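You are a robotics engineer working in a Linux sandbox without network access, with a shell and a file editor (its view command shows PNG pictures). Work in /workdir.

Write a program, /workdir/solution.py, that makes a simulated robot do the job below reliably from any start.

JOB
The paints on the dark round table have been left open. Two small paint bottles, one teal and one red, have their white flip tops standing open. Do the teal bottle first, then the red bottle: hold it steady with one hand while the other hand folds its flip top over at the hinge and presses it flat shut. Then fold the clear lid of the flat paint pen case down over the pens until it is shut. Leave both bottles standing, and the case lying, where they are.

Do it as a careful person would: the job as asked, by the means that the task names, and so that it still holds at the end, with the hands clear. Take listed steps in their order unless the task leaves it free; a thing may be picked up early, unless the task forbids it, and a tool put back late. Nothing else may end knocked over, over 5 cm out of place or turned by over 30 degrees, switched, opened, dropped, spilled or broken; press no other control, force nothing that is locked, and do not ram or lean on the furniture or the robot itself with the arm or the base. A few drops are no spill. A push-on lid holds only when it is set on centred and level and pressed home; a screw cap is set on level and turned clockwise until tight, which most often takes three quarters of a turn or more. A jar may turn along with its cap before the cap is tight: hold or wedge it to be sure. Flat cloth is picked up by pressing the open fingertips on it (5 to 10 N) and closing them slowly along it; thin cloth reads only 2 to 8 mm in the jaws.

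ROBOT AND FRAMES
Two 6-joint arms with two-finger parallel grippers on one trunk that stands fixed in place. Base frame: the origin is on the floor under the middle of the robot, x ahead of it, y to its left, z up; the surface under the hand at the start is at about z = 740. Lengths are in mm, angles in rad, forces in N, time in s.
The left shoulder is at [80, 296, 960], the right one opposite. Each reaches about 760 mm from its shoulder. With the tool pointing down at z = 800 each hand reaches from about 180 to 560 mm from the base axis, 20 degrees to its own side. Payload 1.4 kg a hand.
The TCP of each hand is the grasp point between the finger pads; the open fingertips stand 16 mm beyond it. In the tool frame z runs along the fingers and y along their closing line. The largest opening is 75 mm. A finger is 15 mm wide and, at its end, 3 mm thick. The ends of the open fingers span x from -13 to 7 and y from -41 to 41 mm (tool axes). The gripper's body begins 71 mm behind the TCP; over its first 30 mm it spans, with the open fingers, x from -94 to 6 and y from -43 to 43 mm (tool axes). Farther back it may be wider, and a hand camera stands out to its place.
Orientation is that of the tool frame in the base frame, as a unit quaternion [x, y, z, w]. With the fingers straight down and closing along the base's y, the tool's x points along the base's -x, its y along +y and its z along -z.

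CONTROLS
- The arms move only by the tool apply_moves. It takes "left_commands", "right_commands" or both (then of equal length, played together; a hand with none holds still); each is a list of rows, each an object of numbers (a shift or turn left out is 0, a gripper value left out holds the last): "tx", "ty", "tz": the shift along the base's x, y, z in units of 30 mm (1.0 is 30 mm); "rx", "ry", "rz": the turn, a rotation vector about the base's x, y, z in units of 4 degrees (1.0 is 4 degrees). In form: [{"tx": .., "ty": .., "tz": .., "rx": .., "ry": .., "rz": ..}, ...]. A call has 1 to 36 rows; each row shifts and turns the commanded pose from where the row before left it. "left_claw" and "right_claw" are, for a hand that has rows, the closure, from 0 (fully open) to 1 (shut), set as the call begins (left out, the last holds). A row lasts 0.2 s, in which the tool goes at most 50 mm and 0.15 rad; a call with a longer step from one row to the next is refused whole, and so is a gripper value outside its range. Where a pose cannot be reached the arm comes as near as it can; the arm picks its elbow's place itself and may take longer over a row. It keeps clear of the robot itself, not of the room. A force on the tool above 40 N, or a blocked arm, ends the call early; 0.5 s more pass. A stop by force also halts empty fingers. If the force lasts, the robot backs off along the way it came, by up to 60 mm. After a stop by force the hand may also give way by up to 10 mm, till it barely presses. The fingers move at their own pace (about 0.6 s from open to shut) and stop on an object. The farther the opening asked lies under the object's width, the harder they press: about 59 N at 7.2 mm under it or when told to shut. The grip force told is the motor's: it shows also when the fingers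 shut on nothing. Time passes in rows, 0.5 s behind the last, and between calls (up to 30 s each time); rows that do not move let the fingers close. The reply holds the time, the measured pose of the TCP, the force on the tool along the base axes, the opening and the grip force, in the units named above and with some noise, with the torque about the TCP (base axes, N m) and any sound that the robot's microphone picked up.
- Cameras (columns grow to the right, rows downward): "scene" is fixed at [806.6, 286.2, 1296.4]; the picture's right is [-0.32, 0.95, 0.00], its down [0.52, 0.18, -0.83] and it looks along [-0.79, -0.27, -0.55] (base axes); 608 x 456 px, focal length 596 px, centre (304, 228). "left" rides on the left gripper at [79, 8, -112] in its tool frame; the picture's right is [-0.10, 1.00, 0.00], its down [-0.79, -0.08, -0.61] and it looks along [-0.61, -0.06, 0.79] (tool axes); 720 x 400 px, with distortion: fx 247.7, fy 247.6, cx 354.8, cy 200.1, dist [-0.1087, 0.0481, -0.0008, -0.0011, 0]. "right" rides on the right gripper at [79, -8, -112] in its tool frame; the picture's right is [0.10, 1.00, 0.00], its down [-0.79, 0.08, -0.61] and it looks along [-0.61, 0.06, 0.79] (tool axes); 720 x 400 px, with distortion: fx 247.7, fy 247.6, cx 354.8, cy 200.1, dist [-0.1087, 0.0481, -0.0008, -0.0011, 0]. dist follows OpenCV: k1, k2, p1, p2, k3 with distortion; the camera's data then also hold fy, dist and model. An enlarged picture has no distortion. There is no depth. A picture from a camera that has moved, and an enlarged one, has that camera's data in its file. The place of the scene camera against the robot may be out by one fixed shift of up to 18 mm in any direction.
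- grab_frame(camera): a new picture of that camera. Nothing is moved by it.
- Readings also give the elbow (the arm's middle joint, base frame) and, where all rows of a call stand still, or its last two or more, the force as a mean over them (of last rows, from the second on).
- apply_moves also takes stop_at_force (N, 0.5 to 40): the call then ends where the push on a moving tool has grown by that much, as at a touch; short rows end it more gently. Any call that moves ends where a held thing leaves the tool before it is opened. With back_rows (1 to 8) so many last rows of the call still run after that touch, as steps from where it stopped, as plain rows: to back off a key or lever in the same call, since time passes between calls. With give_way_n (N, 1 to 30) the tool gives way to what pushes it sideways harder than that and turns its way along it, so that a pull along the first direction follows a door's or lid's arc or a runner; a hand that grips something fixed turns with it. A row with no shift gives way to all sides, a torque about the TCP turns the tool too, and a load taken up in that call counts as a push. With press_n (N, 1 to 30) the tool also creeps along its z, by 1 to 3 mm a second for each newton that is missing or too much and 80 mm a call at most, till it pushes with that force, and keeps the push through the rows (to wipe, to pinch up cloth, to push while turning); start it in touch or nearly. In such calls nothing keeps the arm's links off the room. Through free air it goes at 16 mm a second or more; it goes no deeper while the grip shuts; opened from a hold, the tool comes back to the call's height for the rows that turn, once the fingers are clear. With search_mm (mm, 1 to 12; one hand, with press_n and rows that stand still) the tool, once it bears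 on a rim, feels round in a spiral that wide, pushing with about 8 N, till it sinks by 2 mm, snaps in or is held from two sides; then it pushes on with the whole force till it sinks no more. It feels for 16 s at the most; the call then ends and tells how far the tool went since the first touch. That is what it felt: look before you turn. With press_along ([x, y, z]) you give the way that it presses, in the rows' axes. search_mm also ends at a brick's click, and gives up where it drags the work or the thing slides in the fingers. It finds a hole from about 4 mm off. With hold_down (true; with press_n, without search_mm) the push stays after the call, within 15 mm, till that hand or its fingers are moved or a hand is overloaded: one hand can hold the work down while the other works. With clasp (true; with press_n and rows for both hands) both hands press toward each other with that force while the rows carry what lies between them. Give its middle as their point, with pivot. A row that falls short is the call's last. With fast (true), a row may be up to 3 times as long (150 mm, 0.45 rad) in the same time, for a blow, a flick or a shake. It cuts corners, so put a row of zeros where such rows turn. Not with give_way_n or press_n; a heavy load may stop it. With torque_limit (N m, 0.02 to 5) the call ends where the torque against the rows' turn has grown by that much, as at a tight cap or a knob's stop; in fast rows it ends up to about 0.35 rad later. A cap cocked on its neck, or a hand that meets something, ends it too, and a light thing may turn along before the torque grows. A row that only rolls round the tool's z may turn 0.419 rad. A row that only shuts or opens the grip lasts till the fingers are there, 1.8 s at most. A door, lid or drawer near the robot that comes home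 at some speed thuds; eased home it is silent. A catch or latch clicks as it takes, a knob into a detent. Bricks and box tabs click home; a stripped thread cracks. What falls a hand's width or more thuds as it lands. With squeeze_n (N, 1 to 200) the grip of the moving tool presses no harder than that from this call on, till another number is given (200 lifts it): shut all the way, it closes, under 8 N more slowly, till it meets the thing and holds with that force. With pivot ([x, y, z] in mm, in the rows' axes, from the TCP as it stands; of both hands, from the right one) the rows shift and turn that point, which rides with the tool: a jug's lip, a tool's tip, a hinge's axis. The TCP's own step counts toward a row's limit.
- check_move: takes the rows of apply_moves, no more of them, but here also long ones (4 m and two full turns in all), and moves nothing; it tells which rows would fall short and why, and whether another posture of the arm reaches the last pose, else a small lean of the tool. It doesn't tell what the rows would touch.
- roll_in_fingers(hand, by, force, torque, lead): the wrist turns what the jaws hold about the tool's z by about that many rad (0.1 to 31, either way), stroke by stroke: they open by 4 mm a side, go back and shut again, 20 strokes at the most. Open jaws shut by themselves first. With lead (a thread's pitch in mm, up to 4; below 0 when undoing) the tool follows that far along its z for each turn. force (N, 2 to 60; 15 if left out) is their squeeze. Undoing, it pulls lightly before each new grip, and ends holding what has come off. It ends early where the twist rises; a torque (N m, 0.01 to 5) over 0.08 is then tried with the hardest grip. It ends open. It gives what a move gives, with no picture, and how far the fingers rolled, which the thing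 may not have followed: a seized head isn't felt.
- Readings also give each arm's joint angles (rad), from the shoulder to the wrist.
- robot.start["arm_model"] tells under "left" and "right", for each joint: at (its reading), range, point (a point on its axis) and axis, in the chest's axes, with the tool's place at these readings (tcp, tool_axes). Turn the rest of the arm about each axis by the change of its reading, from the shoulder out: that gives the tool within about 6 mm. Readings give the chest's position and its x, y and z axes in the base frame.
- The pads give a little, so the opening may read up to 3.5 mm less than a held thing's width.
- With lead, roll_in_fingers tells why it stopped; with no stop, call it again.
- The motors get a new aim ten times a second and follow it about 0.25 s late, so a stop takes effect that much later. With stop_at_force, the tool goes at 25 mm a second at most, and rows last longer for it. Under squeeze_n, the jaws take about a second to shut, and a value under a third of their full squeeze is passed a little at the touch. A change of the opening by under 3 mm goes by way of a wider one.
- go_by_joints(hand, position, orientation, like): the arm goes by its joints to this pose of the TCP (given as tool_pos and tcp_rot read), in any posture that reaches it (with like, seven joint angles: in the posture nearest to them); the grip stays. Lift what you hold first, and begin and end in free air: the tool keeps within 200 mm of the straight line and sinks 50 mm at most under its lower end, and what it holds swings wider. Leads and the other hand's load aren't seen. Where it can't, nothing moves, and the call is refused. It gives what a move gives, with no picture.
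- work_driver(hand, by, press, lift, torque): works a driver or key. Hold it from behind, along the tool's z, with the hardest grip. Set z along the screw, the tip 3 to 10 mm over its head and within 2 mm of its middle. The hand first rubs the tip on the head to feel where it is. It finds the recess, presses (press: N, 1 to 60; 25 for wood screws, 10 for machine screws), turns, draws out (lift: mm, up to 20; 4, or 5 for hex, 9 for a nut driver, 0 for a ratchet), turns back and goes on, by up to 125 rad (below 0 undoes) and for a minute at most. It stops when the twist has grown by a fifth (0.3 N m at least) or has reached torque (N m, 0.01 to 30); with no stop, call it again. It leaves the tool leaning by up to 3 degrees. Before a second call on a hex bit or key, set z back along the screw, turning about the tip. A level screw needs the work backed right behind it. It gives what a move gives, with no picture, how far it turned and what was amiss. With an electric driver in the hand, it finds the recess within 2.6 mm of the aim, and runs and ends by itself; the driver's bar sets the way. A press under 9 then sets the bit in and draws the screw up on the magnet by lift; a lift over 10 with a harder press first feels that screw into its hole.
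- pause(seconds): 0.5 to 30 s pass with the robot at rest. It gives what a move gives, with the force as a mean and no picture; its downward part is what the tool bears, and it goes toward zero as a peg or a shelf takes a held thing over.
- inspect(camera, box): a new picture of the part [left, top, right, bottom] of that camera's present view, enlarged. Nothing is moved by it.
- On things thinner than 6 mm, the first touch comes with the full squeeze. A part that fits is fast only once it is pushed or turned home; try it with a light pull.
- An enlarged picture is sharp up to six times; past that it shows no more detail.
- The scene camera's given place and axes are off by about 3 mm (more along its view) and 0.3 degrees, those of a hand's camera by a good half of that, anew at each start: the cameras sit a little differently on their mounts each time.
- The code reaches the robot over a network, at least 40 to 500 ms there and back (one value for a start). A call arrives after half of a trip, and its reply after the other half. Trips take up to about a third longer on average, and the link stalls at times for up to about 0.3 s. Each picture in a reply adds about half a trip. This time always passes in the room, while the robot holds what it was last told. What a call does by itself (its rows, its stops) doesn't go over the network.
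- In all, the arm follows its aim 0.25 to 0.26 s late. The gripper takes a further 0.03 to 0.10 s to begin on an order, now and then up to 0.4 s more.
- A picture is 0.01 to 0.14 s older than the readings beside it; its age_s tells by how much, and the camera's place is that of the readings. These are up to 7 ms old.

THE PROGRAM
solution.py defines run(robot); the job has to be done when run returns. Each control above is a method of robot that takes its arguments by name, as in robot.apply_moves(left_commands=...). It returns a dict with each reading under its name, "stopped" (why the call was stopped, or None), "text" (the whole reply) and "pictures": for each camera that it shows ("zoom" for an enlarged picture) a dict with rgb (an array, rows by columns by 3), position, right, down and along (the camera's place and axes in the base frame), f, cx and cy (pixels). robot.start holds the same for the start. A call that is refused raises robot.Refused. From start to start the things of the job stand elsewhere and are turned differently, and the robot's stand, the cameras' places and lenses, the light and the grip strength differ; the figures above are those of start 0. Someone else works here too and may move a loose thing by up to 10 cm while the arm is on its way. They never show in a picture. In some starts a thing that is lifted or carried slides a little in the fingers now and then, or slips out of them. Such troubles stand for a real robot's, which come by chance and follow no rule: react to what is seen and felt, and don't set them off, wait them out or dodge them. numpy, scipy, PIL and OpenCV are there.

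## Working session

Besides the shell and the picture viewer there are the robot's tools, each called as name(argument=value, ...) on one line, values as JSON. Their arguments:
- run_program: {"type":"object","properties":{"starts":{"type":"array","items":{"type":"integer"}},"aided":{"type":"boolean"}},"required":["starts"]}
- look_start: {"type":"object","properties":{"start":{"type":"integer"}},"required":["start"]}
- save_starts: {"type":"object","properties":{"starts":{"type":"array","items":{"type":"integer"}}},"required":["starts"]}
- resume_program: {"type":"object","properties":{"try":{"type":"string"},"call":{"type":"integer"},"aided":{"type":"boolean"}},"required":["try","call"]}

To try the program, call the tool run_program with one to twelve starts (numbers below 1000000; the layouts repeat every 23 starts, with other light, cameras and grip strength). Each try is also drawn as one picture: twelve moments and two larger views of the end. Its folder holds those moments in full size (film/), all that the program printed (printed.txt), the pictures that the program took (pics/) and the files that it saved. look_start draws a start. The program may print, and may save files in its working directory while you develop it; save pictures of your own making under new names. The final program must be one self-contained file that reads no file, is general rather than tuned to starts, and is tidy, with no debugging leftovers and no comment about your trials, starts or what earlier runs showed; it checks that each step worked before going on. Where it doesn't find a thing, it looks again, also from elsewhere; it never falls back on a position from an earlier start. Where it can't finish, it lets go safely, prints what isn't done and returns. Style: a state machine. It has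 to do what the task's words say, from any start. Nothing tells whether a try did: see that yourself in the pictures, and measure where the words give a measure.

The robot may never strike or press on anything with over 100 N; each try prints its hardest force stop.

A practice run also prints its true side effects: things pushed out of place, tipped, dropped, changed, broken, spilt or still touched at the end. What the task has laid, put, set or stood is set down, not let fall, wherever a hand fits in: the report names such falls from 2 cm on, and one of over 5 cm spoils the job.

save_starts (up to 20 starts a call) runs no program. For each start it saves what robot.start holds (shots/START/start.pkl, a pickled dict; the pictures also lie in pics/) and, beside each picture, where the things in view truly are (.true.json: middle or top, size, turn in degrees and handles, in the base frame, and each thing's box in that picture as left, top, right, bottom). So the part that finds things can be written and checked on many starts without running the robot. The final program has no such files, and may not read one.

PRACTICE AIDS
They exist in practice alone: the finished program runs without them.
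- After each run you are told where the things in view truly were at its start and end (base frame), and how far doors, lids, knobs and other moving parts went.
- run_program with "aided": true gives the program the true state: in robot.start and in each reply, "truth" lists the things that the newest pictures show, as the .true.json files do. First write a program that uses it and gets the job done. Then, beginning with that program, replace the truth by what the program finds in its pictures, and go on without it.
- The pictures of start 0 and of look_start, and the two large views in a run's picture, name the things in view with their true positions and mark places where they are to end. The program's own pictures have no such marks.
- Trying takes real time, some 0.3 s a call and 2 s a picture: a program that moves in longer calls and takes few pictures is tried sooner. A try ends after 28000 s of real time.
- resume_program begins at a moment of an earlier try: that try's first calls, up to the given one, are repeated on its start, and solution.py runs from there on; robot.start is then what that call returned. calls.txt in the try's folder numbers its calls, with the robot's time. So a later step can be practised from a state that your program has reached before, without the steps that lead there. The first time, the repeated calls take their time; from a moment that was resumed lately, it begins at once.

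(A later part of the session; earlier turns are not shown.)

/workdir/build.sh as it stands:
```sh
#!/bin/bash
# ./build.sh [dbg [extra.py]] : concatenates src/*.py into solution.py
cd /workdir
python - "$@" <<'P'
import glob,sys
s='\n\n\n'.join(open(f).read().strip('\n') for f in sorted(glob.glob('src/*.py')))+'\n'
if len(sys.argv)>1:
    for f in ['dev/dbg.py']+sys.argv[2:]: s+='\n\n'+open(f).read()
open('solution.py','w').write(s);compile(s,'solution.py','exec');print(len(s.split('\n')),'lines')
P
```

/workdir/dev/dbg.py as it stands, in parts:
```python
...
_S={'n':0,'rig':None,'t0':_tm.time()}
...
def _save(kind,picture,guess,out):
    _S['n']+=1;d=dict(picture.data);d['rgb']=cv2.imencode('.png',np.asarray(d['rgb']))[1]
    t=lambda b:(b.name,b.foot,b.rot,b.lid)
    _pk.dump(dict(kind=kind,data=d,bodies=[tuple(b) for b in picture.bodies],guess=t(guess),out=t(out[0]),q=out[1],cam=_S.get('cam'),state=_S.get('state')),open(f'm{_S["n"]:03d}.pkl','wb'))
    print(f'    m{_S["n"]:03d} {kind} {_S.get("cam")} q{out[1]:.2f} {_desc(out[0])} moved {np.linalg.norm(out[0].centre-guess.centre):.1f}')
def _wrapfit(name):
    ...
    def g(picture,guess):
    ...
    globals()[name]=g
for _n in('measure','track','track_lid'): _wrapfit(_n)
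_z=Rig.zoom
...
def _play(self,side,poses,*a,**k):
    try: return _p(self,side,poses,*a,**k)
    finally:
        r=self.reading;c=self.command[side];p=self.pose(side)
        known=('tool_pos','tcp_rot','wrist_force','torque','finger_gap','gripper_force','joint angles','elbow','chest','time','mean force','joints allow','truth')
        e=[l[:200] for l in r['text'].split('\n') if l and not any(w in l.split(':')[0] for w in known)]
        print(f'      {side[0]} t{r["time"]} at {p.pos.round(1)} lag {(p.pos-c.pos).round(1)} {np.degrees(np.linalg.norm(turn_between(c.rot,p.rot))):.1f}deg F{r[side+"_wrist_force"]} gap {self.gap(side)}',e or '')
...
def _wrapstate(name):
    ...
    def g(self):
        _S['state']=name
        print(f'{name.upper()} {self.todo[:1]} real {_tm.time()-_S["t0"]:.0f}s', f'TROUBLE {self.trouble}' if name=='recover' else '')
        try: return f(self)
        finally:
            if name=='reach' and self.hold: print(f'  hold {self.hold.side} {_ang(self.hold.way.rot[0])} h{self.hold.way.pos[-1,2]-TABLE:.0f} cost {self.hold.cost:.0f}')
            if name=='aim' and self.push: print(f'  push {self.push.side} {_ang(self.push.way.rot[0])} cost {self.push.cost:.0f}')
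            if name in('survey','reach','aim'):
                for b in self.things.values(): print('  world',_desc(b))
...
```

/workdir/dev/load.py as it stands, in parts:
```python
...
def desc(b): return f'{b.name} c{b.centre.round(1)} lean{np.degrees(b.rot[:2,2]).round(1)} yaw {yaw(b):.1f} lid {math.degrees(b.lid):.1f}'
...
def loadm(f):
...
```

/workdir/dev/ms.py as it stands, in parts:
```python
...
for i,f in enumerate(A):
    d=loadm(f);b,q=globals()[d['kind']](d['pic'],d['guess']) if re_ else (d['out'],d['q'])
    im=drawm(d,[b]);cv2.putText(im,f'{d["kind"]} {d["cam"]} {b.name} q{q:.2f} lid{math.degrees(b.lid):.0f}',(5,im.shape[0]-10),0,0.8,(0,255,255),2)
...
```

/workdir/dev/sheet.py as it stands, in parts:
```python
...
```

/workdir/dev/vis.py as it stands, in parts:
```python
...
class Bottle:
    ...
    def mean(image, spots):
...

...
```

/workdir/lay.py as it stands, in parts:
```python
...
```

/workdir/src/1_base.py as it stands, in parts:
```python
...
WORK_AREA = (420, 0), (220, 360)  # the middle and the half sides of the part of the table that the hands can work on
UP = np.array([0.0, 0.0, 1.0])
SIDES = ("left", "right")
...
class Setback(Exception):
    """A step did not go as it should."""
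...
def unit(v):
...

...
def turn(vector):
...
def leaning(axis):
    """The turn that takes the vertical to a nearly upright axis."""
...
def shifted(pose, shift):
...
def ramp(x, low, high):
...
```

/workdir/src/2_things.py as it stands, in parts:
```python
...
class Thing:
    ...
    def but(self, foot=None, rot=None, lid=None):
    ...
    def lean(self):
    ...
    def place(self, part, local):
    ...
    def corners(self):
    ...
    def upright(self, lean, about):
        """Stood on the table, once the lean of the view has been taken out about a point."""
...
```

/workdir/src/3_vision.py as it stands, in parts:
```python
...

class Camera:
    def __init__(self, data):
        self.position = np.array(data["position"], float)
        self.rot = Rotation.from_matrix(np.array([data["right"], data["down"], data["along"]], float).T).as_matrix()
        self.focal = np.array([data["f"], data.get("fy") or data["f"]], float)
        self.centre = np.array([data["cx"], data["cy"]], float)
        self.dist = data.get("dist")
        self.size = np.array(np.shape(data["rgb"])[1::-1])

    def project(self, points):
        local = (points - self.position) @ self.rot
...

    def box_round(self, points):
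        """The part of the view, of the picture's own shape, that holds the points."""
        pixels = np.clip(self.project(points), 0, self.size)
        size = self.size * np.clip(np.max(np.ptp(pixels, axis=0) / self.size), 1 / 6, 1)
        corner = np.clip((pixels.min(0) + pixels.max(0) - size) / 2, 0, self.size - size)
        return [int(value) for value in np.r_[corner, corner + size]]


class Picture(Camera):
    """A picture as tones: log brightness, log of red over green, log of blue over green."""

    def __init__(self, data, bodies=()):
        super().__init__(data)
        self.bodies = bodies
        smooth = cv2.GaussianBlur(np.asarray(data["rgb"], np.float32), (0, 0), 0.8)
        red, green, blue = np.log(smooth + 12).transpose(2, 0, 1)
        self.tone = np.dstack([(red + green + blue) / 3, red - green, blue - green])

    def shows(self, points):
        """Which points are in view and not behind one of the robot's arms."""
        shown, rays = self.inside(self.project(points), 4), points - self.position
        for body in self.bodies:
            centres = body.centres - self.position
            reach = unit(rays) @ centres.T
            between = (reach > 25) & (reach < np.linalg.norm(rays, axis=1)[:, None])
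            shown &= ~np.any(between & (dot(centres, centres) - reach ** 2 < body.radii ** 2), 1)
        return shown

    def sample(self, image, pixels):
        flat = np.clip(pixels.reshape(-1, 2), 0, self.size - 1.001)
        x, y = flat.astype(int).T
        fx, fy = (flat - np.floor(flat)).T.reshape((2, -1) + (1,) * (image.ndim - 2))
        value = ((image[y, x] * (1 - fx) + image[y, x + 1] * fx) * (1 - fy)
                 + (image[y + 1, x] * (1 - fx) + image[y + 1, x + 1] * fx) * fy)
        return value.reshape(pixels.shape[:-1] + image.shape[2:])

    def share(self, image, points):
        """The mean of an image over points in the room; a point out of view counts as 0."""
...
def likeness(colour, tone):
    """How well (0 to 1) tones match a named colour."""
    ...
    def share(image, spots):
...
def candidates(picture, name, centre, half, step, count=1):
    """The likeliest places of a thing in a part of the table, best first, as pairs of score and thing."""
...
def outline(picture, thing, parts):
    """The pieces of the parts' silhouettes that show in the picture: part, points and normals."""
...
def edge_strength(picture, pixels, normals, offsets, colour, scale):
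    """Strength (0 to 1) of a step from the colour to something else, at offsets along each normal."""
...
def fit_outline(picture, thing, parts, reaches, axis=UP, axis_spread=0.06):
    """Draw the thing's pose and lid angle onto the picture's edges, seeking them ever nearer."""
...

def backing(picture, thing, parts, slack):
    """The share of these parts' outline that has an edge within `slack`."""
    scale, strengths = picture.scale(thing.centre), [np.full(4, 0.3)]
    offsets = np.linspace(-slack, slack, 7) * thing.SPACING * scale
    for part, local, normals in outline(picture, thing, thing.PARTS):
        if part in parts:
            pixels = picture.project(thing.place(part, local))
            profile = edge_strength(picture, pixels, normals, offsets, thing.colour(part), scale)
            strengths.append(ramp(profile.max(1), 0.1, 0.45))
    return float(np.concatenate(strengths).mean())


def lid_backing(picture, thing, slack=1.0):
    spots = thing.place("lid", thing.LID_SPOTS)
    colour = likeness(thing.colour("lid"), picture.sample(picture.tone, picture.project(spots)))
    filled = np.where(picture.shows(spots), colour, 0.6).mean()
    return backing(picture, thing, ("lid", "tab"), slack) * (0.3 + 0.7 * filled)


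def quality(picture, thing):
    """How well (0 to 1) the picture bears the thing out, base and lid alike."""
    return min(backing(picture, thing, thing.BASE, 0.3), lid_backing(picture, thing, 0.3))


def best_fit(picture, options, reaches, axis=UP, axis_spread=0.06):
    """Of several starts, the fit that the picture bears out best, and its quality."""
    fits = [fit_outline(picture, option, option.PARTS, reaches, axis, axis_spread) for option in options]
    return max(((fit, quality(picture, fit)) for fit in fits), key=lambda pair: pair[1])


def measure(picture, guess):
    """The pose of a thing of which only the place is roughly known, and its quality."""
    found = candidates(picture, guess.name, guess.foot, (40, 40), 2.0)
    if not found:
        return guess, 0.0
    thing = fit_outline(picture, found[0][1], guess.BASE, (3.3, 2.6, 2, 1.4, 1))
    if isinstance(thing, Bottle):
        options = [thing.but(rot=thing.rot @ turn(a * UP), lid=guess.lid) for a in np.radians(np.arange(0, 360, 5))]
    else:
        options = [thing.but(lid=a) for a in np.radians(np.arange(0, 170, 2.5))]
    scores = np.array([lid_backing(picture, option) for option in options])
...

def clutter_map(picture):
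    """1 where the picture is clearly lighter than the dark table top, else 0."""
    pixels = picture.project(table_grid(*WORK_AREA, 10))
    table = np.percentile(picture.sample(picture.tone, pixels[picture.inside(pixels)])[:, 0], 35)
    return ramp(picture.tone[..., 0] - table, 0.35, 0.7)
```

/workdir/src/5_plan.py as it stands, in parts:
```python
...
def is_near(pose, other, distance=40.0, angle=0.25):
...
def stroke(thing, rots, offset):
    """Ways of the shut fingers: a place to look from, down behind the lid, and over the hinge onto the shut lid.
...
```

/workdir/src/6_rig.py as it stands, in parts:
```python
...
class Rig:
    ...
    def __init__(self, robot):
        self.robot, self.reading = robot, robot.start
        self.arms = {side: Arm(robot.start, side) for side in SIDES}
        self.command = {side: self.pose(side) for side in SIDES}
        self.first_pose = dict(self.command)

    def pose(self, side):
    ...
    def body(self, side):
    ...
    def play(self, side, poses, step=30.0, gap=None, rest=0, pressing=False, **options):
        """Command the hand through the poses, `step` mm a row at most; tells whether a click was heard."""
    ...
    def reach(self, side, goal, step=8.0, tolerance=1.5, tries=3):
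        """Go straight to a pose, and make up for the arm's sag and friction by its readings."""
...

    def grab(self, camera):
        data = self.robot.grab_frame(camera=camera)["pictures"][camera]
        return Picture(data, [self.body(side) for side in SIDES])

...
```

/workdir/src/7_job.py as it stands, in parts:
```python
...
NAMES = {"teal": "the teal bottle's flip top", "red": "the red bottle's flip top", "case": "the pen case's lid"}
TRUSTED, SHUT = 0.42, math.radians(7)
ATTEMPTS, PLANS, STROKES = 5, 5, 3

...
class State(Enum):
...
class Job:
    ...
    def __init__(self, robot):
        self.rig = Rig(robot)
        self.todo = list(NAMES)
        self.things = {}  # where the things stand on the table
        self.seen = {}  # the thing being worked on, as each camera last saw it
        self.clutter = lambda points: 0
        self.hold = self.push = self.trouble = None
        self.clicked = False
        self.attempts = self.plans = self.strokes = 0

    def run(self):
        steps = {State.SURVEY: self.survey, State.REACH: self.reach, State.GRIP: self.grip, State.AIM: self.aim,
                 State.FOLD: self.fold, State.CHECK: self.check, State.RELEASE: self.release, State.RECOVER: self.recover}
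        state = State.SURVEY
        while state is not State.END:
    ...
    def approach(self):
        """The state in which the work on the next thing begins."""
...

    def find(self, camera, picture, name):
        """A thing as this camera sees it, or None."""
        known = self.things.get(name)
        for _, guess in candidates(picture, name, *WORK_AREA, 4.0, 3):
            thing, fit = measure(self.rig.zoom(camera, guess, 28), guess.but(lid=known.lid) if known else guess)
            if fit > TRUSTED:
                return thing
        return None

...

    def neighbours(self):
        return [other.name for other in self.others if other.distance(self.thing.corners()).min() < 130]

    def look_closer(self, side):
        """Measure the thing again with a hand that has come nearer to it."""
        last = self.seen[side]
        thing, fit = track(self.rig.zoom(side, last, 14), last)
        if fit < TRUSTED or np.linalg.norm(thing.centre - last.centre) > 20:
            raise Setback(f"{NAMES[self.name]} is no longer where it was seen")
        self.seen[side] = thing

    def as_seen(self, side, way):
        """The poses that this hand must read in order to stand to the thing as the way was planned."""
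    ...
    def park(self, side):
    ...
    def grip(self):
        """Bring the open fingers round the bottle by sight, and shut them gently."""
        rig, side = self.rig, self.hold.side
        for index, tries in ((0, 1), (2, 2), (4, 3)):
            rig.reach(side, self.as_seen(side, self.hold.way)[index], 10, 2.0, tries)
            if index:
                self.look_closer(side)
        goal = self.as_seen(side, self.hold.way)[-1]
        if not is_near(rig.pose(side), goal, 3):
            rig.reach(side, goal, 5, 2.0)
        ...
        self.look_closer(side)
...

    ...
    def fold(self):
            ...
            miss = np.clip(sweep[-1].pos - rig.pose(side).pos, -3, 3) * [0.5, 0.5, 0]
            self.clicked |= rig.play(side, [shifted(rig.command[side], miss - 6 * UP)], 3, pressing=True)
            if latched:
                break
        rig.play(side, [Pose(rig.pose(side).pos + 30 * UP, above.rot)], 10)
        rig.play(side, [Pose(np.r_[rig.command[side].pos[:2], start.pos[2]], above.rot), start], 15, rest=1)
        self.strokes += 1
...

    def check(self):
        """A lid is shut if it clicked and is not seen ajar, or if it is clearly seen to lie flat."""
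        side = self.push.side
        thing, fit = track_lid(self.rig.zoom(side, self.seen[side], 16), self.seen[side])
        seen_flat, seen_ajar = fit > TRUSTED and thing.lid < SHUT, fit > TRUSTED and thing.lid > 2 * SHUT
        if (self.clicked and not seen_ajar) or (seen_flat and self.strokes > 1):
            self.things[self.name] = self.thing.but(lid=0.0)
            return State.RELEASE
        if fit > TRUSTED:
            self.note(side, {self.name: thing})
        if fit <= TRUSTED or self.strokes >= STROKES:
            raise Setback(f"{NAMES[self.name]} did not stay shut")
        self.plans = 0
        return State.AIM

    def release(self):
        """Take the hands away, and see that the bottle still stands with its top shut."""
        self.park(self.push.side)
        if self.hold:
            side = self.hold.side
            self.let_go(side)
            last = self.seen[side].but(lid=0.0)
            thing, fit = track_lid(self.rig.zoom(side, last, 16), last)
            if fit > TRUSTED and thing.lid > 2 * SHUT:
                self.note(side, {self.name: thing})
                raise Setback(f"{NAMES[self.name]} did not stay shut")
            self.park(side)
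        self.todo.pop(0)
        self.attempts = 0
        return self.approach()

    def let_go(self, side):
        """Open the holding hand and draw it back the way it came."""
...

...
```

```bash
cd /workdir; cut -c1-170 runs/009_start22/printed.txt | head -110
```

```text
SURVEY ['teal'] real 0s 
      l t5.0 at [269.3 150.7 989.3] lag [-0.7  0.7 -0.7] 0.5deg F[1.7, -0.2, 0.2] gap 0.0 
      r t7.1 at [ 271.5 -149.2  990.3] lag [1.5 0.8 0.3] 0.7deg F[4.1, 1.4, 1.3] gap 0.1 
    m001 measure left q0.95 teal c[426.   53.9 825.8] lean[ 2.7 -0.2] yaw 90.5 lid 109.7 moved 12.8
    m002 measure left q0.93 red c[ 353.5 -174.6  830.3] lean[2.7 0.4] yaw -18.6 lid 109.9 moved 9.1
    m003 measure left q0.92 case c[297.5  12.8 749.1] lean[2.3 0.6] yaw 98.6 lid 120.1 moved 6.5
  world teal c[433.2  54.6 837. ] lean[ 0. -0.] yaw 90.5 lid 109.7
  world red c[ 360.6 -174.   837. ] lean[0. 0.] yaw -18.5 lid 109.9
  world case c[308.2  13.8 755. ] lean[0. 0.] yaw 98.6 lid 120.1
REACH ['teal'] real 30s 
      r t17.2 at [ 251.9 -331.   999.8] lag [ 1.9 -1.  -0.2] 0.4deg F[2.4, -0.7, 1.5] gap 0.1 
      l t22.6 at [438.3 123.8 917.1] lag [-2.4 -2.3  1.5] 0.7deg F[-3.7, -1.1, 0.5] gap 64.4 
    m004 measure left q0.83 teal c[432.2  49.2 839.4] lean[2.3 1.3] yaw 90.9 lid 108.8 moved 5.7
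    m005 measure left q0.93 case c[303.7   3.9 761.6] lean[2.4 2.1] yaw 99.0 lid 120.3 moved 8.3
  hold left UP f-96 tilt50 h63 cost 11
  world teal c[435.5  51.6 837. ] lean[0. 0.] yaw 90.8 lid 108.8
  world red c[ 360.6 -174.   837. ] lean[0. 0.] yaw -18.5 lid 109.9
  world case c[310.4   8.7 755. ] lean[0. 0.] yaw 99.0 lid 120.3
REACH ['teal'] real 63s 
  hold left UP f-96 tilt50 h63 cost 1
  world teal c[435.5  51.6 837. ] lean[0. 0.] yaw 90.8 lid 108.8
  world red c[ 360.6 -174.   837. ] lean[0. 0.] yaw -18.5 lid 109.9
  world case c[310.4   8.7 755. ] lean[0. 0.] yaw 99.0 lid 120.3
GRIP ['teal'] real 64s 
      l t28.5 at [442.9 123.2 915.9] lag [-2.3 -1.7  1.5] 0.8deg F[-6.7, -1.3, -0.6] gap 64.4 
      l t31.4 at [441.2  90.1 834.6] lag [3.  2.  2.8] 1.3deg F[-2.6, 1.9, 2.7] gap 64.4 
      l t32.6 at [433.1  86.6 828.2] lag [ 0.3  2.2 -2.2] 0.9deg F[2.7, 1.1, 0.5] gap 64.4 
    m006 track left q0.82 teal c[433.5  49.8 837. ] lean[2.5 1.1] yaw 90.2 lid 107.9 moved 2.8
      l t35.3 at [434.9  49.9 808.4] lag [ 2.8 -0.   3.2] 0.8deg F[-0.3, 1.2, 2.0] gap 64.4 
      l t36.5 at [433.3  51.  804.2] lag [ 3.7 -1.1  4.5] 0.9deg F[-0.8, 0.8, 3.2] gap 64.4 
    m007 track left q0.80 teal c[434.3  50.6 834.9] lean[2.5 1.2] yaw 90.2 lid 108.6 moved 2.3
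      l t38.3 at [432.1  52.8 799.6] lag [ 2.7 -1.2  3.2] 0.5deg F[-1.5, -0.2, 2.2] gap 64.4 
      l t41.0 at [431.9  52.8 799.5] lag [ 1.2 -0.6  1.5] 0.5deg F[-3.5, 0.2, 2.4] gap 32.5 
    m008 track left q0.81 teal c[432.3  51.4 834.8] lean[2.4 1.4] yaw 90.8 lid 108.8 moved 2.2
AIM ['teal'] real 95s 
      r t47.8 at [454.5   2.6 900.4] lag [-1.3 -3.8  2.8] 0.5deg F[-4.3, -2.3, 0.2] gap 0.1 
    m009 measure right q0.87 teal c[427.9  57.4 843.5] lean[ 0.7 -1. ] yaw 89.1 lid 109.9 moved 13.1
  push right DN f180 tilt36 cost 20
  world teal c[428.5  56.4 837. ] lean[ 0. -0.] yaw 89.1 lid 109.9
  world red c[ 360.6 -174.   837. ] lean[0. 0.] yaw -18.5 lid 109.9
  world case c[310.4   8.7 755. ] lean[0. 0.] yaw 99.0 lid 120.3
AIM ['teal'] real 125s 
  push right DN f180 tilt36 cost 16
  world teal c[428.5  56.4 837. ] lean[ 0. -0.] yaw 89.1 lid 109.9
  world red c[ 360.6 -174.   837. ] lean[0. 0.] yaw -18.5 lid 109.9
  world case c[310.4   8.7 755. ] lean[0. 0.] yaw 99.0 lid 120.3
FOLD ['teal'] real 125s 
      r t51.5 at [431.3  13.6 893.6] lag [ 1.1 -1.1 -3.8] 0.8deg F[8.7, 3.2, 0.0] gap 0.1 
      r t52.7 at [429.5  12.4 898.9] lag [ 1.6  0.4 -5. ] 0.7deg F[5.3, 1.4, -1.0] gap 0.1 
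      r t53.9 at [428.7  11.1 899.3] lag [ 1.4  0.5 -5.9] 0.7deg F[4.3, 2.0, 1.0] gap 0.1 
      r t55.8 at [429.8  11.4 885.7] lag [2.6 0.5 6.8] 1.2deg F[-0.2, 0.6, 1.4] gap 0.1 
      r t57.4 at [428.6  11.4 872.9] lag [2.5 0.5 6.8] 1.1deg F[0.2, -0.9, 1.2] gap 0.1 
      r t59.0 at [425.3  23.2 868.2] lag [-1.  -2.4  1.7] 0.2deg F[-5.9, -3.6, 0.2] gap 0.1 
      r t60.8 at [429.3  38.5 873.7] lag [-0.8 -2.   2. ] 0.4deg F[-5.0, -3.4, 0.0] gap 0.1 
      r t62.4 at [428.6  49.5 867.7] lag [-1.3 -1.7  3.5] 0.4deg F[-7.5, -5.7, -0.1] gap 0.1 
      r t64.0 at [430.8  51.3 864.2] lag [0.6 0.2 6. ] 0.6deg F[-6.6, -4.1, 2.1] gap 0.1 
      r t65.5 at [431.4  52.1 861.3] lag [2.  2.1 9.1] 1.1deg F[0.7, 0.5, 0.8] gap 0.1 ['heard: click']
      r t67.0 at [431.4  52.8 860.4] lag [ 3.2  4.2 14.2] 2.0deg F[2.6, 0.4, 4.2] gap 0.1 
      r t69.0 at [427.8  51.8 880.2] lag [ -3.6  -1.  -10.2] 1.3deg F[-2.6, -1.5, -3.6] gap 0.1 
      r t71.2 at [451.7   2.9 891.9] lag [-2.8  0.3 -8.5] 1.1deg F[-0.5, -0.6, -1.7] gap 0.1 
CHECK ['teal'] real 183s 
    m010 track_lid right q0.91 teal c[429.6  55.4 844.5] lean[ 0.6 -0.8] yaw 87.0 lid -1.5 moved 2.9
RELEASE ['teal'] real 185s 
      r t78.1 at [ 253.  -329.5  999.9] lag [ 3.   0.5 -0.1] 0.7deg F[1.5, 0.6, 1.7] gap 0.1 
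      l t80.2 at [431.9  52.2 799.7] lag [ 1.2 -1.2  1.7] 0.5deg F[-2.5, -0.1, 1.3] gap 64.2 
      l t84.4 at [439.8 121.7 907.9] lag [-3.2 -1.5 -7.8] 1.4deg F[0.8, -0.8, -2.1] gap 64.2 
    m011 track_lid left q0.78 teal c[428.9  45.8 831.4] lean[2.4 0.9] yaw 96.3 lid 26.6 moved 7.3
RECOVER ['teal'] real 208s TROUBLE the teal bottle's flip top did not stay shut
      l t87.3 at [440.  121.8 908.1] lag [-3.  -1.4 -7.6] 1.3deg F[0.1, -0.1, -2.0] gap 64.2 
      l t88.5 at [437.3 120.7 918. ] lag [-2.7 -1.1 -7.2] 1.1deg F[-1.4, -0.1, -2.5] gap 64.2 
      l t95.1 at [ 251.5  328.3 1000.3] lag [ 1.5 -1.7  0.3] 0.5deg F[1.8, 1.0, 2.9] gap 0.1 
SURVEY ['teal'] real 222s 
      r t98.5 at [ 330.2 -291.5  961.9] lag [ 0.2 -1.5  1.9] 0.7deg F[1.3, -1.2, 2.1] gap 0.1 
      l t101.8 at [329.8 291.  962.4] lag [-0.2  1.   2.4] 0.7deg F[0.2, 1.6, 1.2] gap 0.1 
    m012 measure left q0.30 teal c[423.9  44.2 836.9] lean[2. 2.] yaw -176.3 lid 25.7 moved 5.5
    m013 measure left q0.59 red c[ 354.5 -185.5  845.1] lean[2.3 2. ] yaw -19.3 lid 109.9 moved 39.7
    m014 measure left q0.92 case c[299.1  -2.2 758.9] lean[2.2 1.7] yaw 98.4 lid 119.4 moved 5.6
    m015 measure right q0.48 teal c[440.4  54.7 838.3] lean[0.5 0.2] yaw -151.5 lid 26.9 moved 10.0
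  world teal c[441.4  55.1 837. ] lean[0. 0.] yaw -151.5 lid 26.9
  world red c[ 359.4 -181.6  837. ] lean[0. 0.] yaw -19.3 lid 109.9
  world case c[307.3   4.4 755. ] lean[0. 0.] yaw 98.4 lid 119.4
REACH ['teal'] real 262s 
      l t114.8 at [248.7 328.8 996.3] lag [-1.3 -1.2 -3.7] 0.7deg F[-0.4, -0.7, -1.6] gap 0.1 
      r t124.4 at [469.6  -8.1 910.4] lag [ 0.6 -1.3  1.7] 1.1deg F[-6.9, -1.7, 0.3] gap 63.7 
    m016 measure right q0.57 teal c[429.   54.7 834.9] lean[0.8 0.1] yaw 114.6 lid 27.7 moved 5.8
    m017 measure right q0.94 case c[302.9  17.6 757.6] lean[0.6 0.7] yaw 96.6 lid 121.1 moved 4.4
  hold right UP f114 tilt46 h62 cost 20
  world teal c[429.9  55.2 837. ] lean[0. 0.] yaw 114.6 lid 27.7
  world red c[ 359.4 -181.6  837. ] lean[0. 0.] yaw -19.3 lid 109.9
  world case c[304.9  18.8 755. ] lean[0. 0.] yaw 96.6 lid 121.1
REACH ['teal'] real 315s 
      r t136.4 at [ 250.  -326.5  999.9] lag [ 0.   3.5 -0.1] 0.5deg F[-0.8, 0.2, -0.1] gap 0.1 
      l t143.0 at [451.6 126.5 915.5] lag [-0.5  2.9 -0.1] 0.7deg F[-3.9, -0.1, 0.7] gap 63.8 
    m018 measure left q0.57 teal c[427.8  44.8 836.4] lean[2.9 0.9] yaw -93.6 lid 28.5 moved 6.2
    m019 measure left q0.91 case c[301.2   1.6 764.2] lean[2.9 1.8] yaw 98.8 lid 120.7 moved 11.8
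  hold left UP f-108 tilt50 h63 cost 11
  world teal c[431.9  46.7 837. ] lean[0. 0.] yaw -93.6 lid 28.5
  world red c[ 359.4 -181.6  837. ] lean[0. 0.] yaw -19.3 lid 109.9
  world case c[309.3   5.2 755. ] lean[0. 0.] yaw 98.8 lid 120.7
REACH ['teal'] real 366s 
      l t156.6 at [ 250.1  328.4 1000. ] lag [ 0.1 -1.6 -0. ] 0.2deg F[2.3, 0.0, 1.9] gap 0.0 
      r t164.2 at [370.9  63.7 903.7] lag [-0.9 -2.5  2. ] 0.9deg F[-1.9, -5.4, -0.2] gap 64.1 
    m020 measure right q0.51 teal c[424.7  50.1 838.3] lean[-0.6 -0.9] yaw -5.9 lid 27.7 moved 4.0
    m021 measure right q0.86 case c[301.2  18.  752.8] lean[-1.1 -0.4] yaw 96.5 lid 122.7 moved 3.1
  hold right UP f-18 tilt42 h60 cost 19
  world teal c[423.7  49.4 837. ] lean[-0. -0.] yaw -5.9 lid 27.7
  world red c[ 359.4 -181.6  837. ] lean[0. 0.] yaw -19.3 lid 109.9
  world case c[298.9  16.3 755. ] lean[-0. -0.] yaw 96.5 lid 122.7
REACH ['teal'] real 424s 
      r t177.0 at [ 251.7 -330.1 1001.1] lag [ 1.7 -0.1  1.1] 0.5deg F[2.0, 0.5, 1.6] gap 0.0 
```

```bash
cd /workdir; python dev/ms.py 3 600 runs/009_start22/m0{01,02,03,04,06,08,09,10,11,12,13,16}.pkl
```

```text
(no output)
```

View /workdir/o.png

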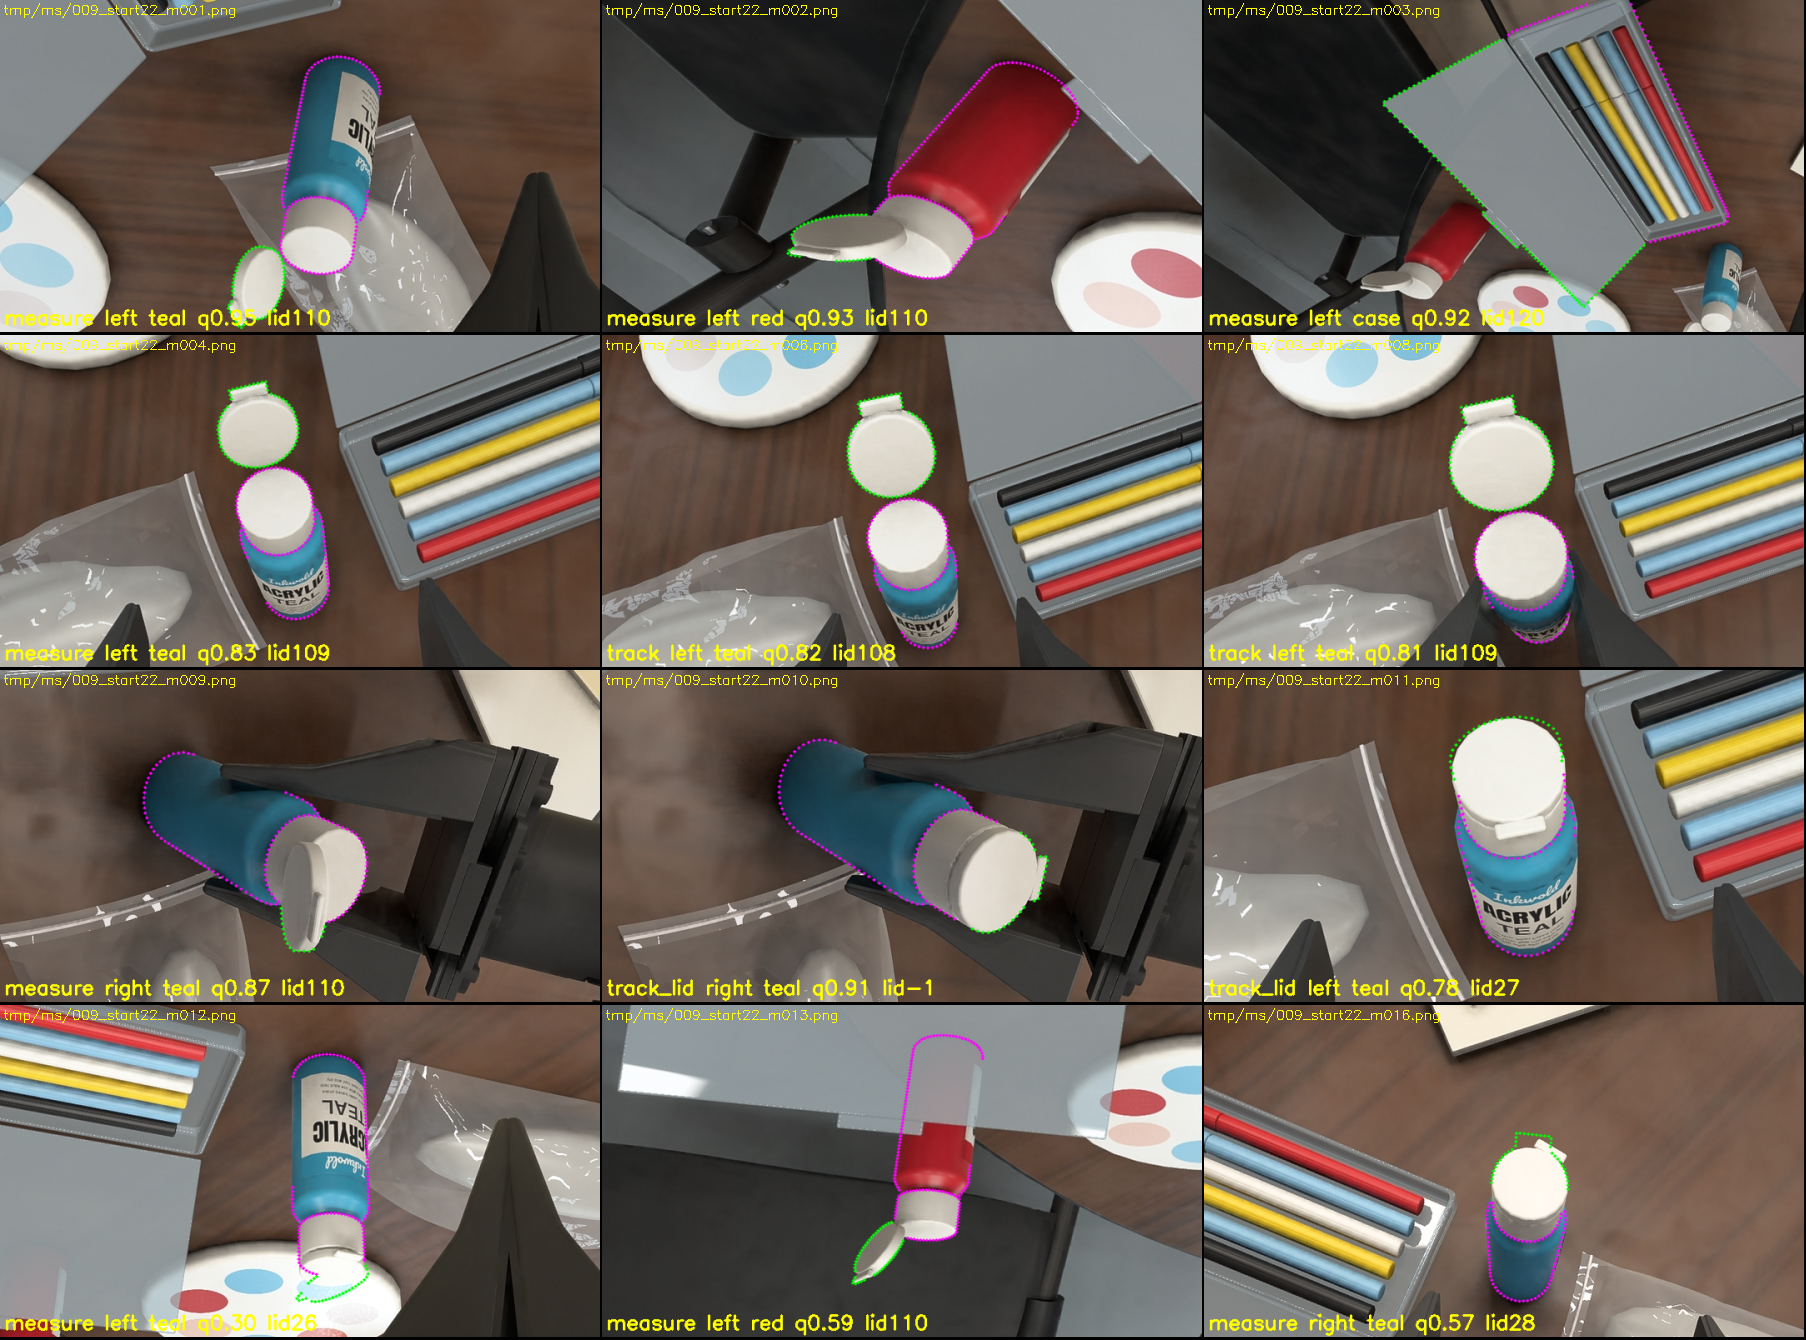

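```bash
cd /workdir
python - <<'E'
s=open('/workdir/src/3_vision.py').read()
i=s.index('def backing(');j=s.index('def clutter_map(')
s=s[:i]+'''def backing(picture, thing, parts, slack):
    """For each outline point of these parts, how surely (0 to 1) an edge lies within `slack`."""
    scale, strengths = picture.scale(thing.centre), [np.full(4, 0.3)]
    offsets = np.linspace(-slack, slack, 7) * thing.SPACING * scale
    for part, local, normals in outline(picture, thing, thing.PARTS):
        if part in parts:
            pixels = picture.project(thing.place(part, local))
            profile = edge_strength(picture, pixels, normals, offsets, thing.colour(part), scale)
            strengths.append(ramp(profile.max(1), 0.1, 0.45))
    return np.concatenate(strengths)


def lid_backing(picture, thing, slack=1.0):
    spots = thing.place("lid", thing.LID_SPOTS)
    colour = likeness(thing.colour("lid"), picture.sample(picture.tone, picture.project(spots)))
    filled = np.where(picture.shows(spots), colour, 0.6).mean()
    return backing(picture, thing, ("lid", "tab"), slack) * (0.3 + 0.7 * filled)


Fit = namedtuple("Fit", "thing quality evidence")


def judge(picture, thing):
    """The quality (0 to 1) tells whether base and lid are really there; the evidence ranks rival fits."""
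    base, lid = backing(picture, thing, thing.BASE, 0.3), lid_backing(picture, thing, 0.3)
    return Fit(thing, min(base.mean(), lid.mean()), np.sum(np.r_[base, lid] - 0.5))


def best_fit(picture, options, reaches, axis=UP, axis_spread=0.06):
    fits = [judge(picture, fit_outline(picture, option, option.PARTS, reaches, axis, axis_spread)) for option in options]
    return max(fits, key=lambda fit: fit.evidence)


def likeliest(picture, options, count):
    """Of a run of guesses at the lid, those that the picture backs better than their neighbours."""
    scores = np.array([np.sum(lid_backing(picture, option) - 0.5) for option in options])
    peaks = np.nonzero((scores >= np.roll(scores, 1)) & (scores >= np.roll(scores, -1)))[0]
    return [options[i] for i in sorted(peaks, key=lambda i: -scores[i])[:count]]


def with_lids(thing):
    return [thing.but(lid=angle) for angle in np.radians(np.arange(0, 151, 3))]


def measure(picture, guess):
    """Fit a thing of which only the place is roughly known."""
    found = candidates(picture, guess.name, guess.foot, (40, 40), 2.0)
    if not found:
        return Fit(guess, 0.0, 0.0)
    thing = fit_outline(picture, found[0][1], guess.BASE, (3.3, 2.6, 2, 1.4, 1))
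    if isinstance(thing, Case):
        options = likeliest(picture, with_lids(thing), 3)
    elif guess.lid < guess.OPEN - 0.3:
        thing = thing.but(rot=thing.lean @ guess.lean.T @ guess.rot, lid=guess.lid)
        options = [thing] + likeliest(picture, with_lids(thing), 2)
    else:
        options = likeliest(picture, [thing.but(rot=thing.rot @ turn(a * UP)) for a in np.radians(np.arange(0, 360, 5))], 3)
    return best_fit(picture, options, (2.6, 2, 1.4, 1, 0.8, 0.8))


def track(picture, last):
    """Fit a thing that was measured a moment ago from nearby."""
    fit = best_fit(picture, [last], (6, 4, 3, 2, 1.4, 1, 0.8), last.rot[:, 2], 0.02)
    return fit if fit.quality > 0.7 else max(fit, measure(picture, last), key=lambda fit: fit.evidence)


def read_lid(picture, last):
    """Fit a thing whose lid should now be shut; it is taken as ajar only if that fits clearly better."""
    shut = track(picture, last.but(lid=0.0))
    options = [thing.but(lid=angle) for thing in (last, shut.thing) for angle in np.radians([20, 40, 60, 80, 100, 120])]
    ajar = best_fit(picture, options, (4, 3, 2, 1.4, 1, 0.8), last.rot[:, 2], 0.02)
    return ajar if ajar.evidence > shut.evidence + 8 else shut


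'''+s[j:]
open('/workdir/src/3_vision.py','w').write(s)
s=open('/workdir/dev/ms.py').read()
s=s.replace("b,q=globals()[d['kind']](d['pic'],d['guess']) if","b,q=globals()[d['kind'].replace('track_lid','read_lid')](d['pic'],d['guess'])[:2] if")
open('/workdir/dev/ms.py','w').write(s)
E
cat > /tmp/t.py <<'E'
exec(open('/workdir/dev/load.py').read())
for k in(10,11,4,6,8,9,1,2,3,5):
    d=loadm(f'runs/009_start22/m{k:03d}.pkl');p=d['pic'];g=d['guess'] if k in(10,11) else d['out'];t=time.time()
    f=read_lid(p,g);print(k,desc(f.thing),'%.2f %.1f'%f[1:],'%.1fs'%(time.time()-t))
    sh=track(p,g.but(lid=0.));print('    shut %.2f %.1f lid %.0f'%(*sh[1:],math.degrees(sh.thing.lid)),[(round(math.degrees(x.thing.lid)),round(x.evidence)) for x in(best_fit(p,[sh.thing.but(lid=a)],(4,3,2,1.4,1,.8),g.rot[:,2],.02) for a in np.radians([10,20,40,60,80,100,120]))])
E
python /tmp/t.py; python dev/ms.py 3 600 -r runs/009_start22/m00[1-9].pkl
```

```text
10 teal c[429.6  55.4 844.5] lean[ 0.6 -0.8] yaw 87.0 lid -1.4 0.91 57.5 0.5s
    shut 0.91 57.5 lid -1 [(1, 58), (17, 40), (40, 29), (60, 30), (85, 48), (101, 32), (120, 31)]
11 teal c[429.6  49.2 840.1] lean[2.5 1.3] yaw 90.5 lid -0.6 0.76 33.0 0.5s
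    shut 0.76 33.0 lid -1 [(7, 35), (17, 36), (37, 28), (58, 8), (80, 22), (100, 24), (120, 23)]
4 teal c[432.2  49.5 840. ] lean[2.4 1.3] yaw 90.8 lid 107.5 0.83 66.1 0.5s
    shut 0.74 30.2 lid -2 [(8, 23), (17, 18), (38, 6), (61, 19), (84, 34), (108, 66), (112, 66)]
6 teal c[433.5  49.8 837. ] lean[2.4 1. ] yaw 90.4 lid 107.6 0.83 63.5 0.8s
    shut 0.83 63.5 lid 108 [(8, 20), (17, 16), (40, 5), (60, 18), (90, 51), (106, 63), (114, 63)]
8 teal c[432.2  51.4 834.8] lean[2.2 1.9] yaw 91.1 lid 109.4 0.81 59.4 0.7s
    shut 0.81 59.4 lid 109 [(9, 18), (18, 22), (37, 17), (60, 7), (84, 16), (107, 58), (113, 58)]
9 teal c[427.9  57.8 843.2] lean[ 0.7 -0.8] yaw 89.5 lid 111.1 0.87 60.5 0.8s
    shut 0.87 60.5 lid 111 [(10, 24), (22, 25), (40, 26), (60, 29), (81, 36), (104, 55), (117, 58)]
1 teal c[425.9  53.9 826. ] lean[ 2.7 -0.2] yaw 90.5 lid 109.5 0.95 89.3 0.9s
    shut 0.95 89.3 lid 110 [(10, 45), (19, 48), (41, 55), (56, 66), (81, 56), (109, 89), (111, 90)]
2 red c[ 353.5 -174.6  830.4] lean[2.6 0.4] yaw -18.4 lid 109.7 0.93 82.4 0.9s
    shut 0.93 82.4 lid 110 [(10, 40), (20, 39), (39, 37), (62, 39), (80, 41), (109, 82), (115, 73)]
3 case c[297.5  12.8 749.1] lean[2.3 0.5] yaw 98.6 lid 120.0 0.92 84.7 0.8s
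    shut 0.92 84.7 lid 120 [(6, 29), (19, 24), (40, 25), (60, 11), (81, 3), (104, 38), (120, 85)]
5 case c[303.8   3.7 761.7] lean[2.5 1.6] yaw 98.9 lid 119.6 0.93 61.6 0.7s
    shut 0.93 61.6 lid 120 [(4, 13), (19, 5), (40, 4), (60, 17), (80, -19), (105, 6), (120, 62)]
runs/009_start22/m001.pkl 0.95->0.95 teal c[426.   53.9 825.8] lean[ 2.7 -0.2] yaw 90.5 lid 109.7
runs/009_start22/m002.pkl 0.93->0.93 red c[ 353.5 -174.6  830.3] lean[2.7 0.4] yaw -18.5 lid 109.9
runs/009_start22/m003.pkl 0.92->0.92 case c[297.5  12.8 749.1] lean[2.3 0.5] yaw 98.6 lid 120.0
runs/009_start22/m004.pkl 0.83->0.83 teal c[432.2  49.2 839.3] lean[2.3 1.4] yaw 90.9 lid 108.8
runs/009_start22/m005.pkl 0.93->0.93 case c[303.8   3.7 761.7] lean[2.5 1.6] yaw 98.9 lid 119.6
runs/009_start22/m006.pkl 0.82->0.82 teal c[433.5  49.8 837. ] lean[2.5 1.1] yaw 90.2 lid 107.9
runs/009_start22/m007.pkl 0.80->0.80 teal c[434.3  50.6 834.9] lean[2.5 1.2] yaw 90.2 lid 108.6
runs/009_start22/m008.pkl 0.81->0.81 teal c[432.3  51.4 834.8] lean[2.4 1.4] yaw 90.8 lid 108.8
runs/009_start22/m009.pkl 0.87->0.87 teal c[427.9  57.5 843.4] lean[ 0.7 -1. ] yaw 89.1 lid 110.1
```

```bash
cd /workdir
python - <<'E'
s=open('/workdir/src/3_vision.py').read()
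s=s.replace('''class Camera:
    def __init__(self, data):
''','''TRUSTED, SHUT = 0.42, math.radians(7)  # the least quality of a fit, and the most that a shut lid is measured at


class Camera:
    def __init__(self, data, bodies):
        self.bodies = bodies
''')
shows=s[s.index('    def shows(self'):s.index('    def sample(self')]
s=s.replace(shows,'').replace('    def box_round(self',shows+'    def box_round(self')
s=s.replace('''    def __init__(self, data, bodies=()):
        super().__init__(data)
        self.bodies = bodies
''','''    def __init__(self, data, bodies=()):
        super().__init__(data, bodies)
''')
s=s.replace('''    """The quality (0 to 1) tells whether base and lid are really there; the evidence ranks rival fits."""''','''    """The quality (0 to 1) tells whether base and lid are really there; the evidence ranks rival fits.

    Seen from its front, a lid ajar has nearly the outline of a shut one, so it has to fit clearly better.
    """''')
s=s.replace("np.sum(np.r_[base, lid] - 0.5))","np.sum(np.r_[base, lid] - 0.5) + 8 * (thing.lid < SHUT))")
s=s.replace('''    """Fit a thing whose lid should now be shut; it is taken as ajar only if that fits clearly better."""''','''    """Fit a thing whose lid should now be shut, but may stand at any angle."""''')
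s=s.replace("return ajar if ajar.evidence > shut.evidence + 8 else shut","return max(shut, ajar, key=lambda fit: fit.evidence)")
open('/workdir/src/3_vision.py','w').write(s)

s=open('/workdir/src/6_rig.py').read()
i=s.index('    def grab(self')
s=s[:i]+'''    def bodies(self):
        return [self.body(side) for side in SIDES]

    def camera(self, name):
        """A camera where it is now."""
        camera = Camera(self.robot.start["pictures"][name], self.bodies())
        if name in SIDES:
            now, start = self.pose(name), self.start_pose[name]
            change = now.rot @ start.rot.T
            camera.position, camera.rot = now.pos + change @ (camera.position - start.pos), change @ camera.rot
        return camera

    def grab(self, camera):
        return Picture(self.robot.grab_frame(camera=camera)["pictures"][camera], self.bodies())

    def zoom(self, camera, thing, slack):
        """An enlarged picture of a thing, with `slack` mm of room around it."""
        room = slack * np.r_[np.eye(3), -np.eye(3)] * [1, 1, 0.5]
        part = self.camera(camera).box_round((thing.corners()[:, None] + room).reshape(-1, 3))
        return Picture(self.robot.inspect(camera=camera, box=part)["pictures"]["zoom"], self.bodies())
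'''
s=s.replace('first_pose','start_pose')
open('/workdir/src/6_rig.py','w').write(s)

s=open('/workdir/src/7_job.py').read()
s=s.replace("TRUSTED, SHUT = 0.42, math.radians(7)\n","")
i=s.index('    def find(self');j=s.index('    def neighbours(')
s=s[:i]+'''    def find(self, camera, guesses):
        """The thing at the first of the guessed places where an enlarged picture shows it, or None."""
        for guess in guesses:
            fit = measure(self.rig.zoom(camera, guess, 28), guess)
            if fit.quality > TRUSTED:
                return fit.thing
        return None

    def observe(self, camera, names):
        """Look for things with one camera, first where they last stood, and note them; returns the names missed."""
        view, found, picture = self.rig.camera(camera), {}, None
        for name in names:
            known = self.things.get(name)
            in_view = known and view.shows(known.corners()).mean() > 0.3
            thing = self.find(camera, [known]) if in_view else None
            if not thing and (in_view or not known or name == self.name):
                picture = picture or self.rig.grab(camera)
                guesses = [guess for _, guess in candidates(picture, name, *WORK_AREA, 4.0, 3)]
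                thing = self.find(camera, [known.but(guess.foot) if known else guess for guess in guesses])
            if thing:
                found[name] = thing
        if found:
            self.note(camera, found, picture)
        return [name for name in names if name not in found]

    def note(self, camera, found, picture=None):
        """Take the things over as a camera saw them, without the lean that the error of its pose gives them."""
        lean = leaning(unit(np.sum([thing.rot[:, 2] for thing in found.values()], 0)))
        for name, thing in found.items():
            self.things[name] = thing.upright(lean, self.rig.pose(camera).pos if camera in SIDES else thing.centre)
        if self.name in found:
            self.seen[camera] = found[self.name]
            if picture:
                light, seen, placed = clutter_map(picture), self.seen[camera].centre, self.thing.centre
                self.clutter = lambda points: picture.share(light, seen + (points - placed) @ lean.T)

'''+s[j:]
s=s.replace('''        thing, fit = track(self.rig.zoom(side, last, 14), last)
        if fit < TRUSTED or np.linalg.norm(thing.centre - last.centre) > 20:
            raise Setback(f"{NAMES[self.name]} is no longer where it was seen")
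        self.seen[side] = thing
''','''        fit = track(self.rig.zoom(side, last, 14), last)
        if fit.quality < TRUSTED or np.linalg.norm(fit.thing.centre - last.centre) > 20:
            raise Setback(f"{NAMES[self.name]} is no longer where it was seen")
        self.seen[side] = fit.thing
''')
s=s.replace('''        for index, tries in ((0, 1), (2, 2), (4, 3)):
            rig.reach(side, self.as_seen(side, self.hold.way)[index], 10, 2.0, tries)
            if index:
                self.look_closer(side)
''','''        high = self.as_seen(side, self.hold.way)[0]
        if not is_near(rig.pose(side), high, 12, 0.12):
            rig.reach(side, high, 15, tries=1)
        for index in (2, 4):
            rig.reach(side, self.as_seen(side, self.hold.way)[index], 10, 3.0, 2)
            self.look_closer(side)
''')
s=s.replace("        self.clicked = False\n        for pose in sweep:\n            self.clicked |= rig.reach(side, pose, 5, tries=1)\n        for _ in range(6):\n            latched = self.clicked\n","        clicked = any([rig.reach(side, pose, 5, tries=1) for pose in sweep])\n        for _ in range(6):\n            latched = clicked\n")
s=s.replace("            self.clicked |= rig.play(side, [shifted(rig.command[side], miss - 6 * UP)], 3, pressing=True)\n            if latched:\n                break\n","            clicked |= rig.play(side, [shifted(rig.command[side], miss - 6 * UP)], 3, pressing=True)\n            if latched:\n                break\n        self.clicked |= clicked\n")
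i=s.index('    def check(self');j=s.index('    def let_go(')
s=s[:i]+'''    def check(self):
        """A lid is shut if it has clicked and is not seen open, or if it is seen to lie flat after a second stroke."""
        side = self.push.side
        fit = read_lid(self.rig.zoom(side, self.seen[side], 16), self.seen[side])
        angle = fit.thing.lid if fit.quality > TRUSTED else None
        if self.clicked:
            shut = angle is None or angle < (2 if self.strokes == 1 else 5) * SHUT
        else:
            shut = angle is not None and angle < SHUT and self.strokes > 1
        if shut:
            self.things[self.name], self.pressed = self.thing.but(lid=0.0), True
            return State.RELEASE
        if angle is None or self.strokes >= STROKES:
            self.things[self.name] = self.thing.but(lid=angle or 0.0)
            raise Setback(f"{NAMES[self.name]} did not stay shut")
        self.note(side, {self.name: fit.thing})
        self.plans = 0
        return State.AIM

    def release(self):
        """Take the hands away, and see that a bottle still stands."""
        self.park(self.push.side)
        if self.hold:
            side = self.hold.side
            self.let_go(side)
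            if self.observe(side, [self.name]):
                raise Setback(f"the {self.name} bottle was not seen standing")
            self.park(side)
        return self.approach()

'''+s[j:]
s=s.replace('''        self.plans = self.strokes = 0
        if not self.todo:''','''        self.plans = self.strokes = 0
        if self.pressed and self.thing.lid < 5 * SHUT:
            self.todo.pop(0)
            self.attempts, self.clicked = 0, False
        self.pressed = False
        if not self.todo:''')
s=s.replace("        self.clicked = False\n        self.attempts = self.plans","        self.clicked = self.pressed = False\n        self.attempts = self.plans")
open('/workdir/src/7_job.py','w').write(s)

s=open('/workdir/dev/dbg.py').read()
s=s.replace("('measure','track','track_lid')","('measure','track','read_lid')").replace("q{out[1]:.2f} {_desc","q{out[1]:.2f} e{out[2]:.0f} {_desc")
s=s.replace("        known=('tool_pos'","        _LOG.append(dict(side=side,t=r['time'],cmd=tuple(c),pose=tuple(p),q=r[side+'_joint angles'],F=r[side+'_wrist_force'],state=_S.get('state'),k=dict(k),via=[tuple(x) for x in poses[-3:]]));_pk.dump(dict(log=_LOG,start={k:v for k,v in self.robot.start.items() if k!='pictures'}),open('log.pkl','wb'))\n        known=('tool_pos'")
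s=s.replace("_S={'n'","_LOG=[];_S={'n'")
s=s.replace("if name in('survey','reach','aim'):","if name in('survey',):")
s+='''_run=run
def run(robot):
    _run(robot);print('real time %.0f'%(_tm.time()-_S['t0']));print('.\\n'*900)
'''
open('/workdir/dev/dbg.py','w').write(s)
E
sed -i "s/;print('.\\\\n'\*900)//" dev/dbg.py; tail -3 dev/dbg.py; ./build.sh dbg
```

```text
_run=run
def run(robot):
    _run(robot);print('real time %.0f'%(_tm.time()-_S['t0']))
1227 lines
```

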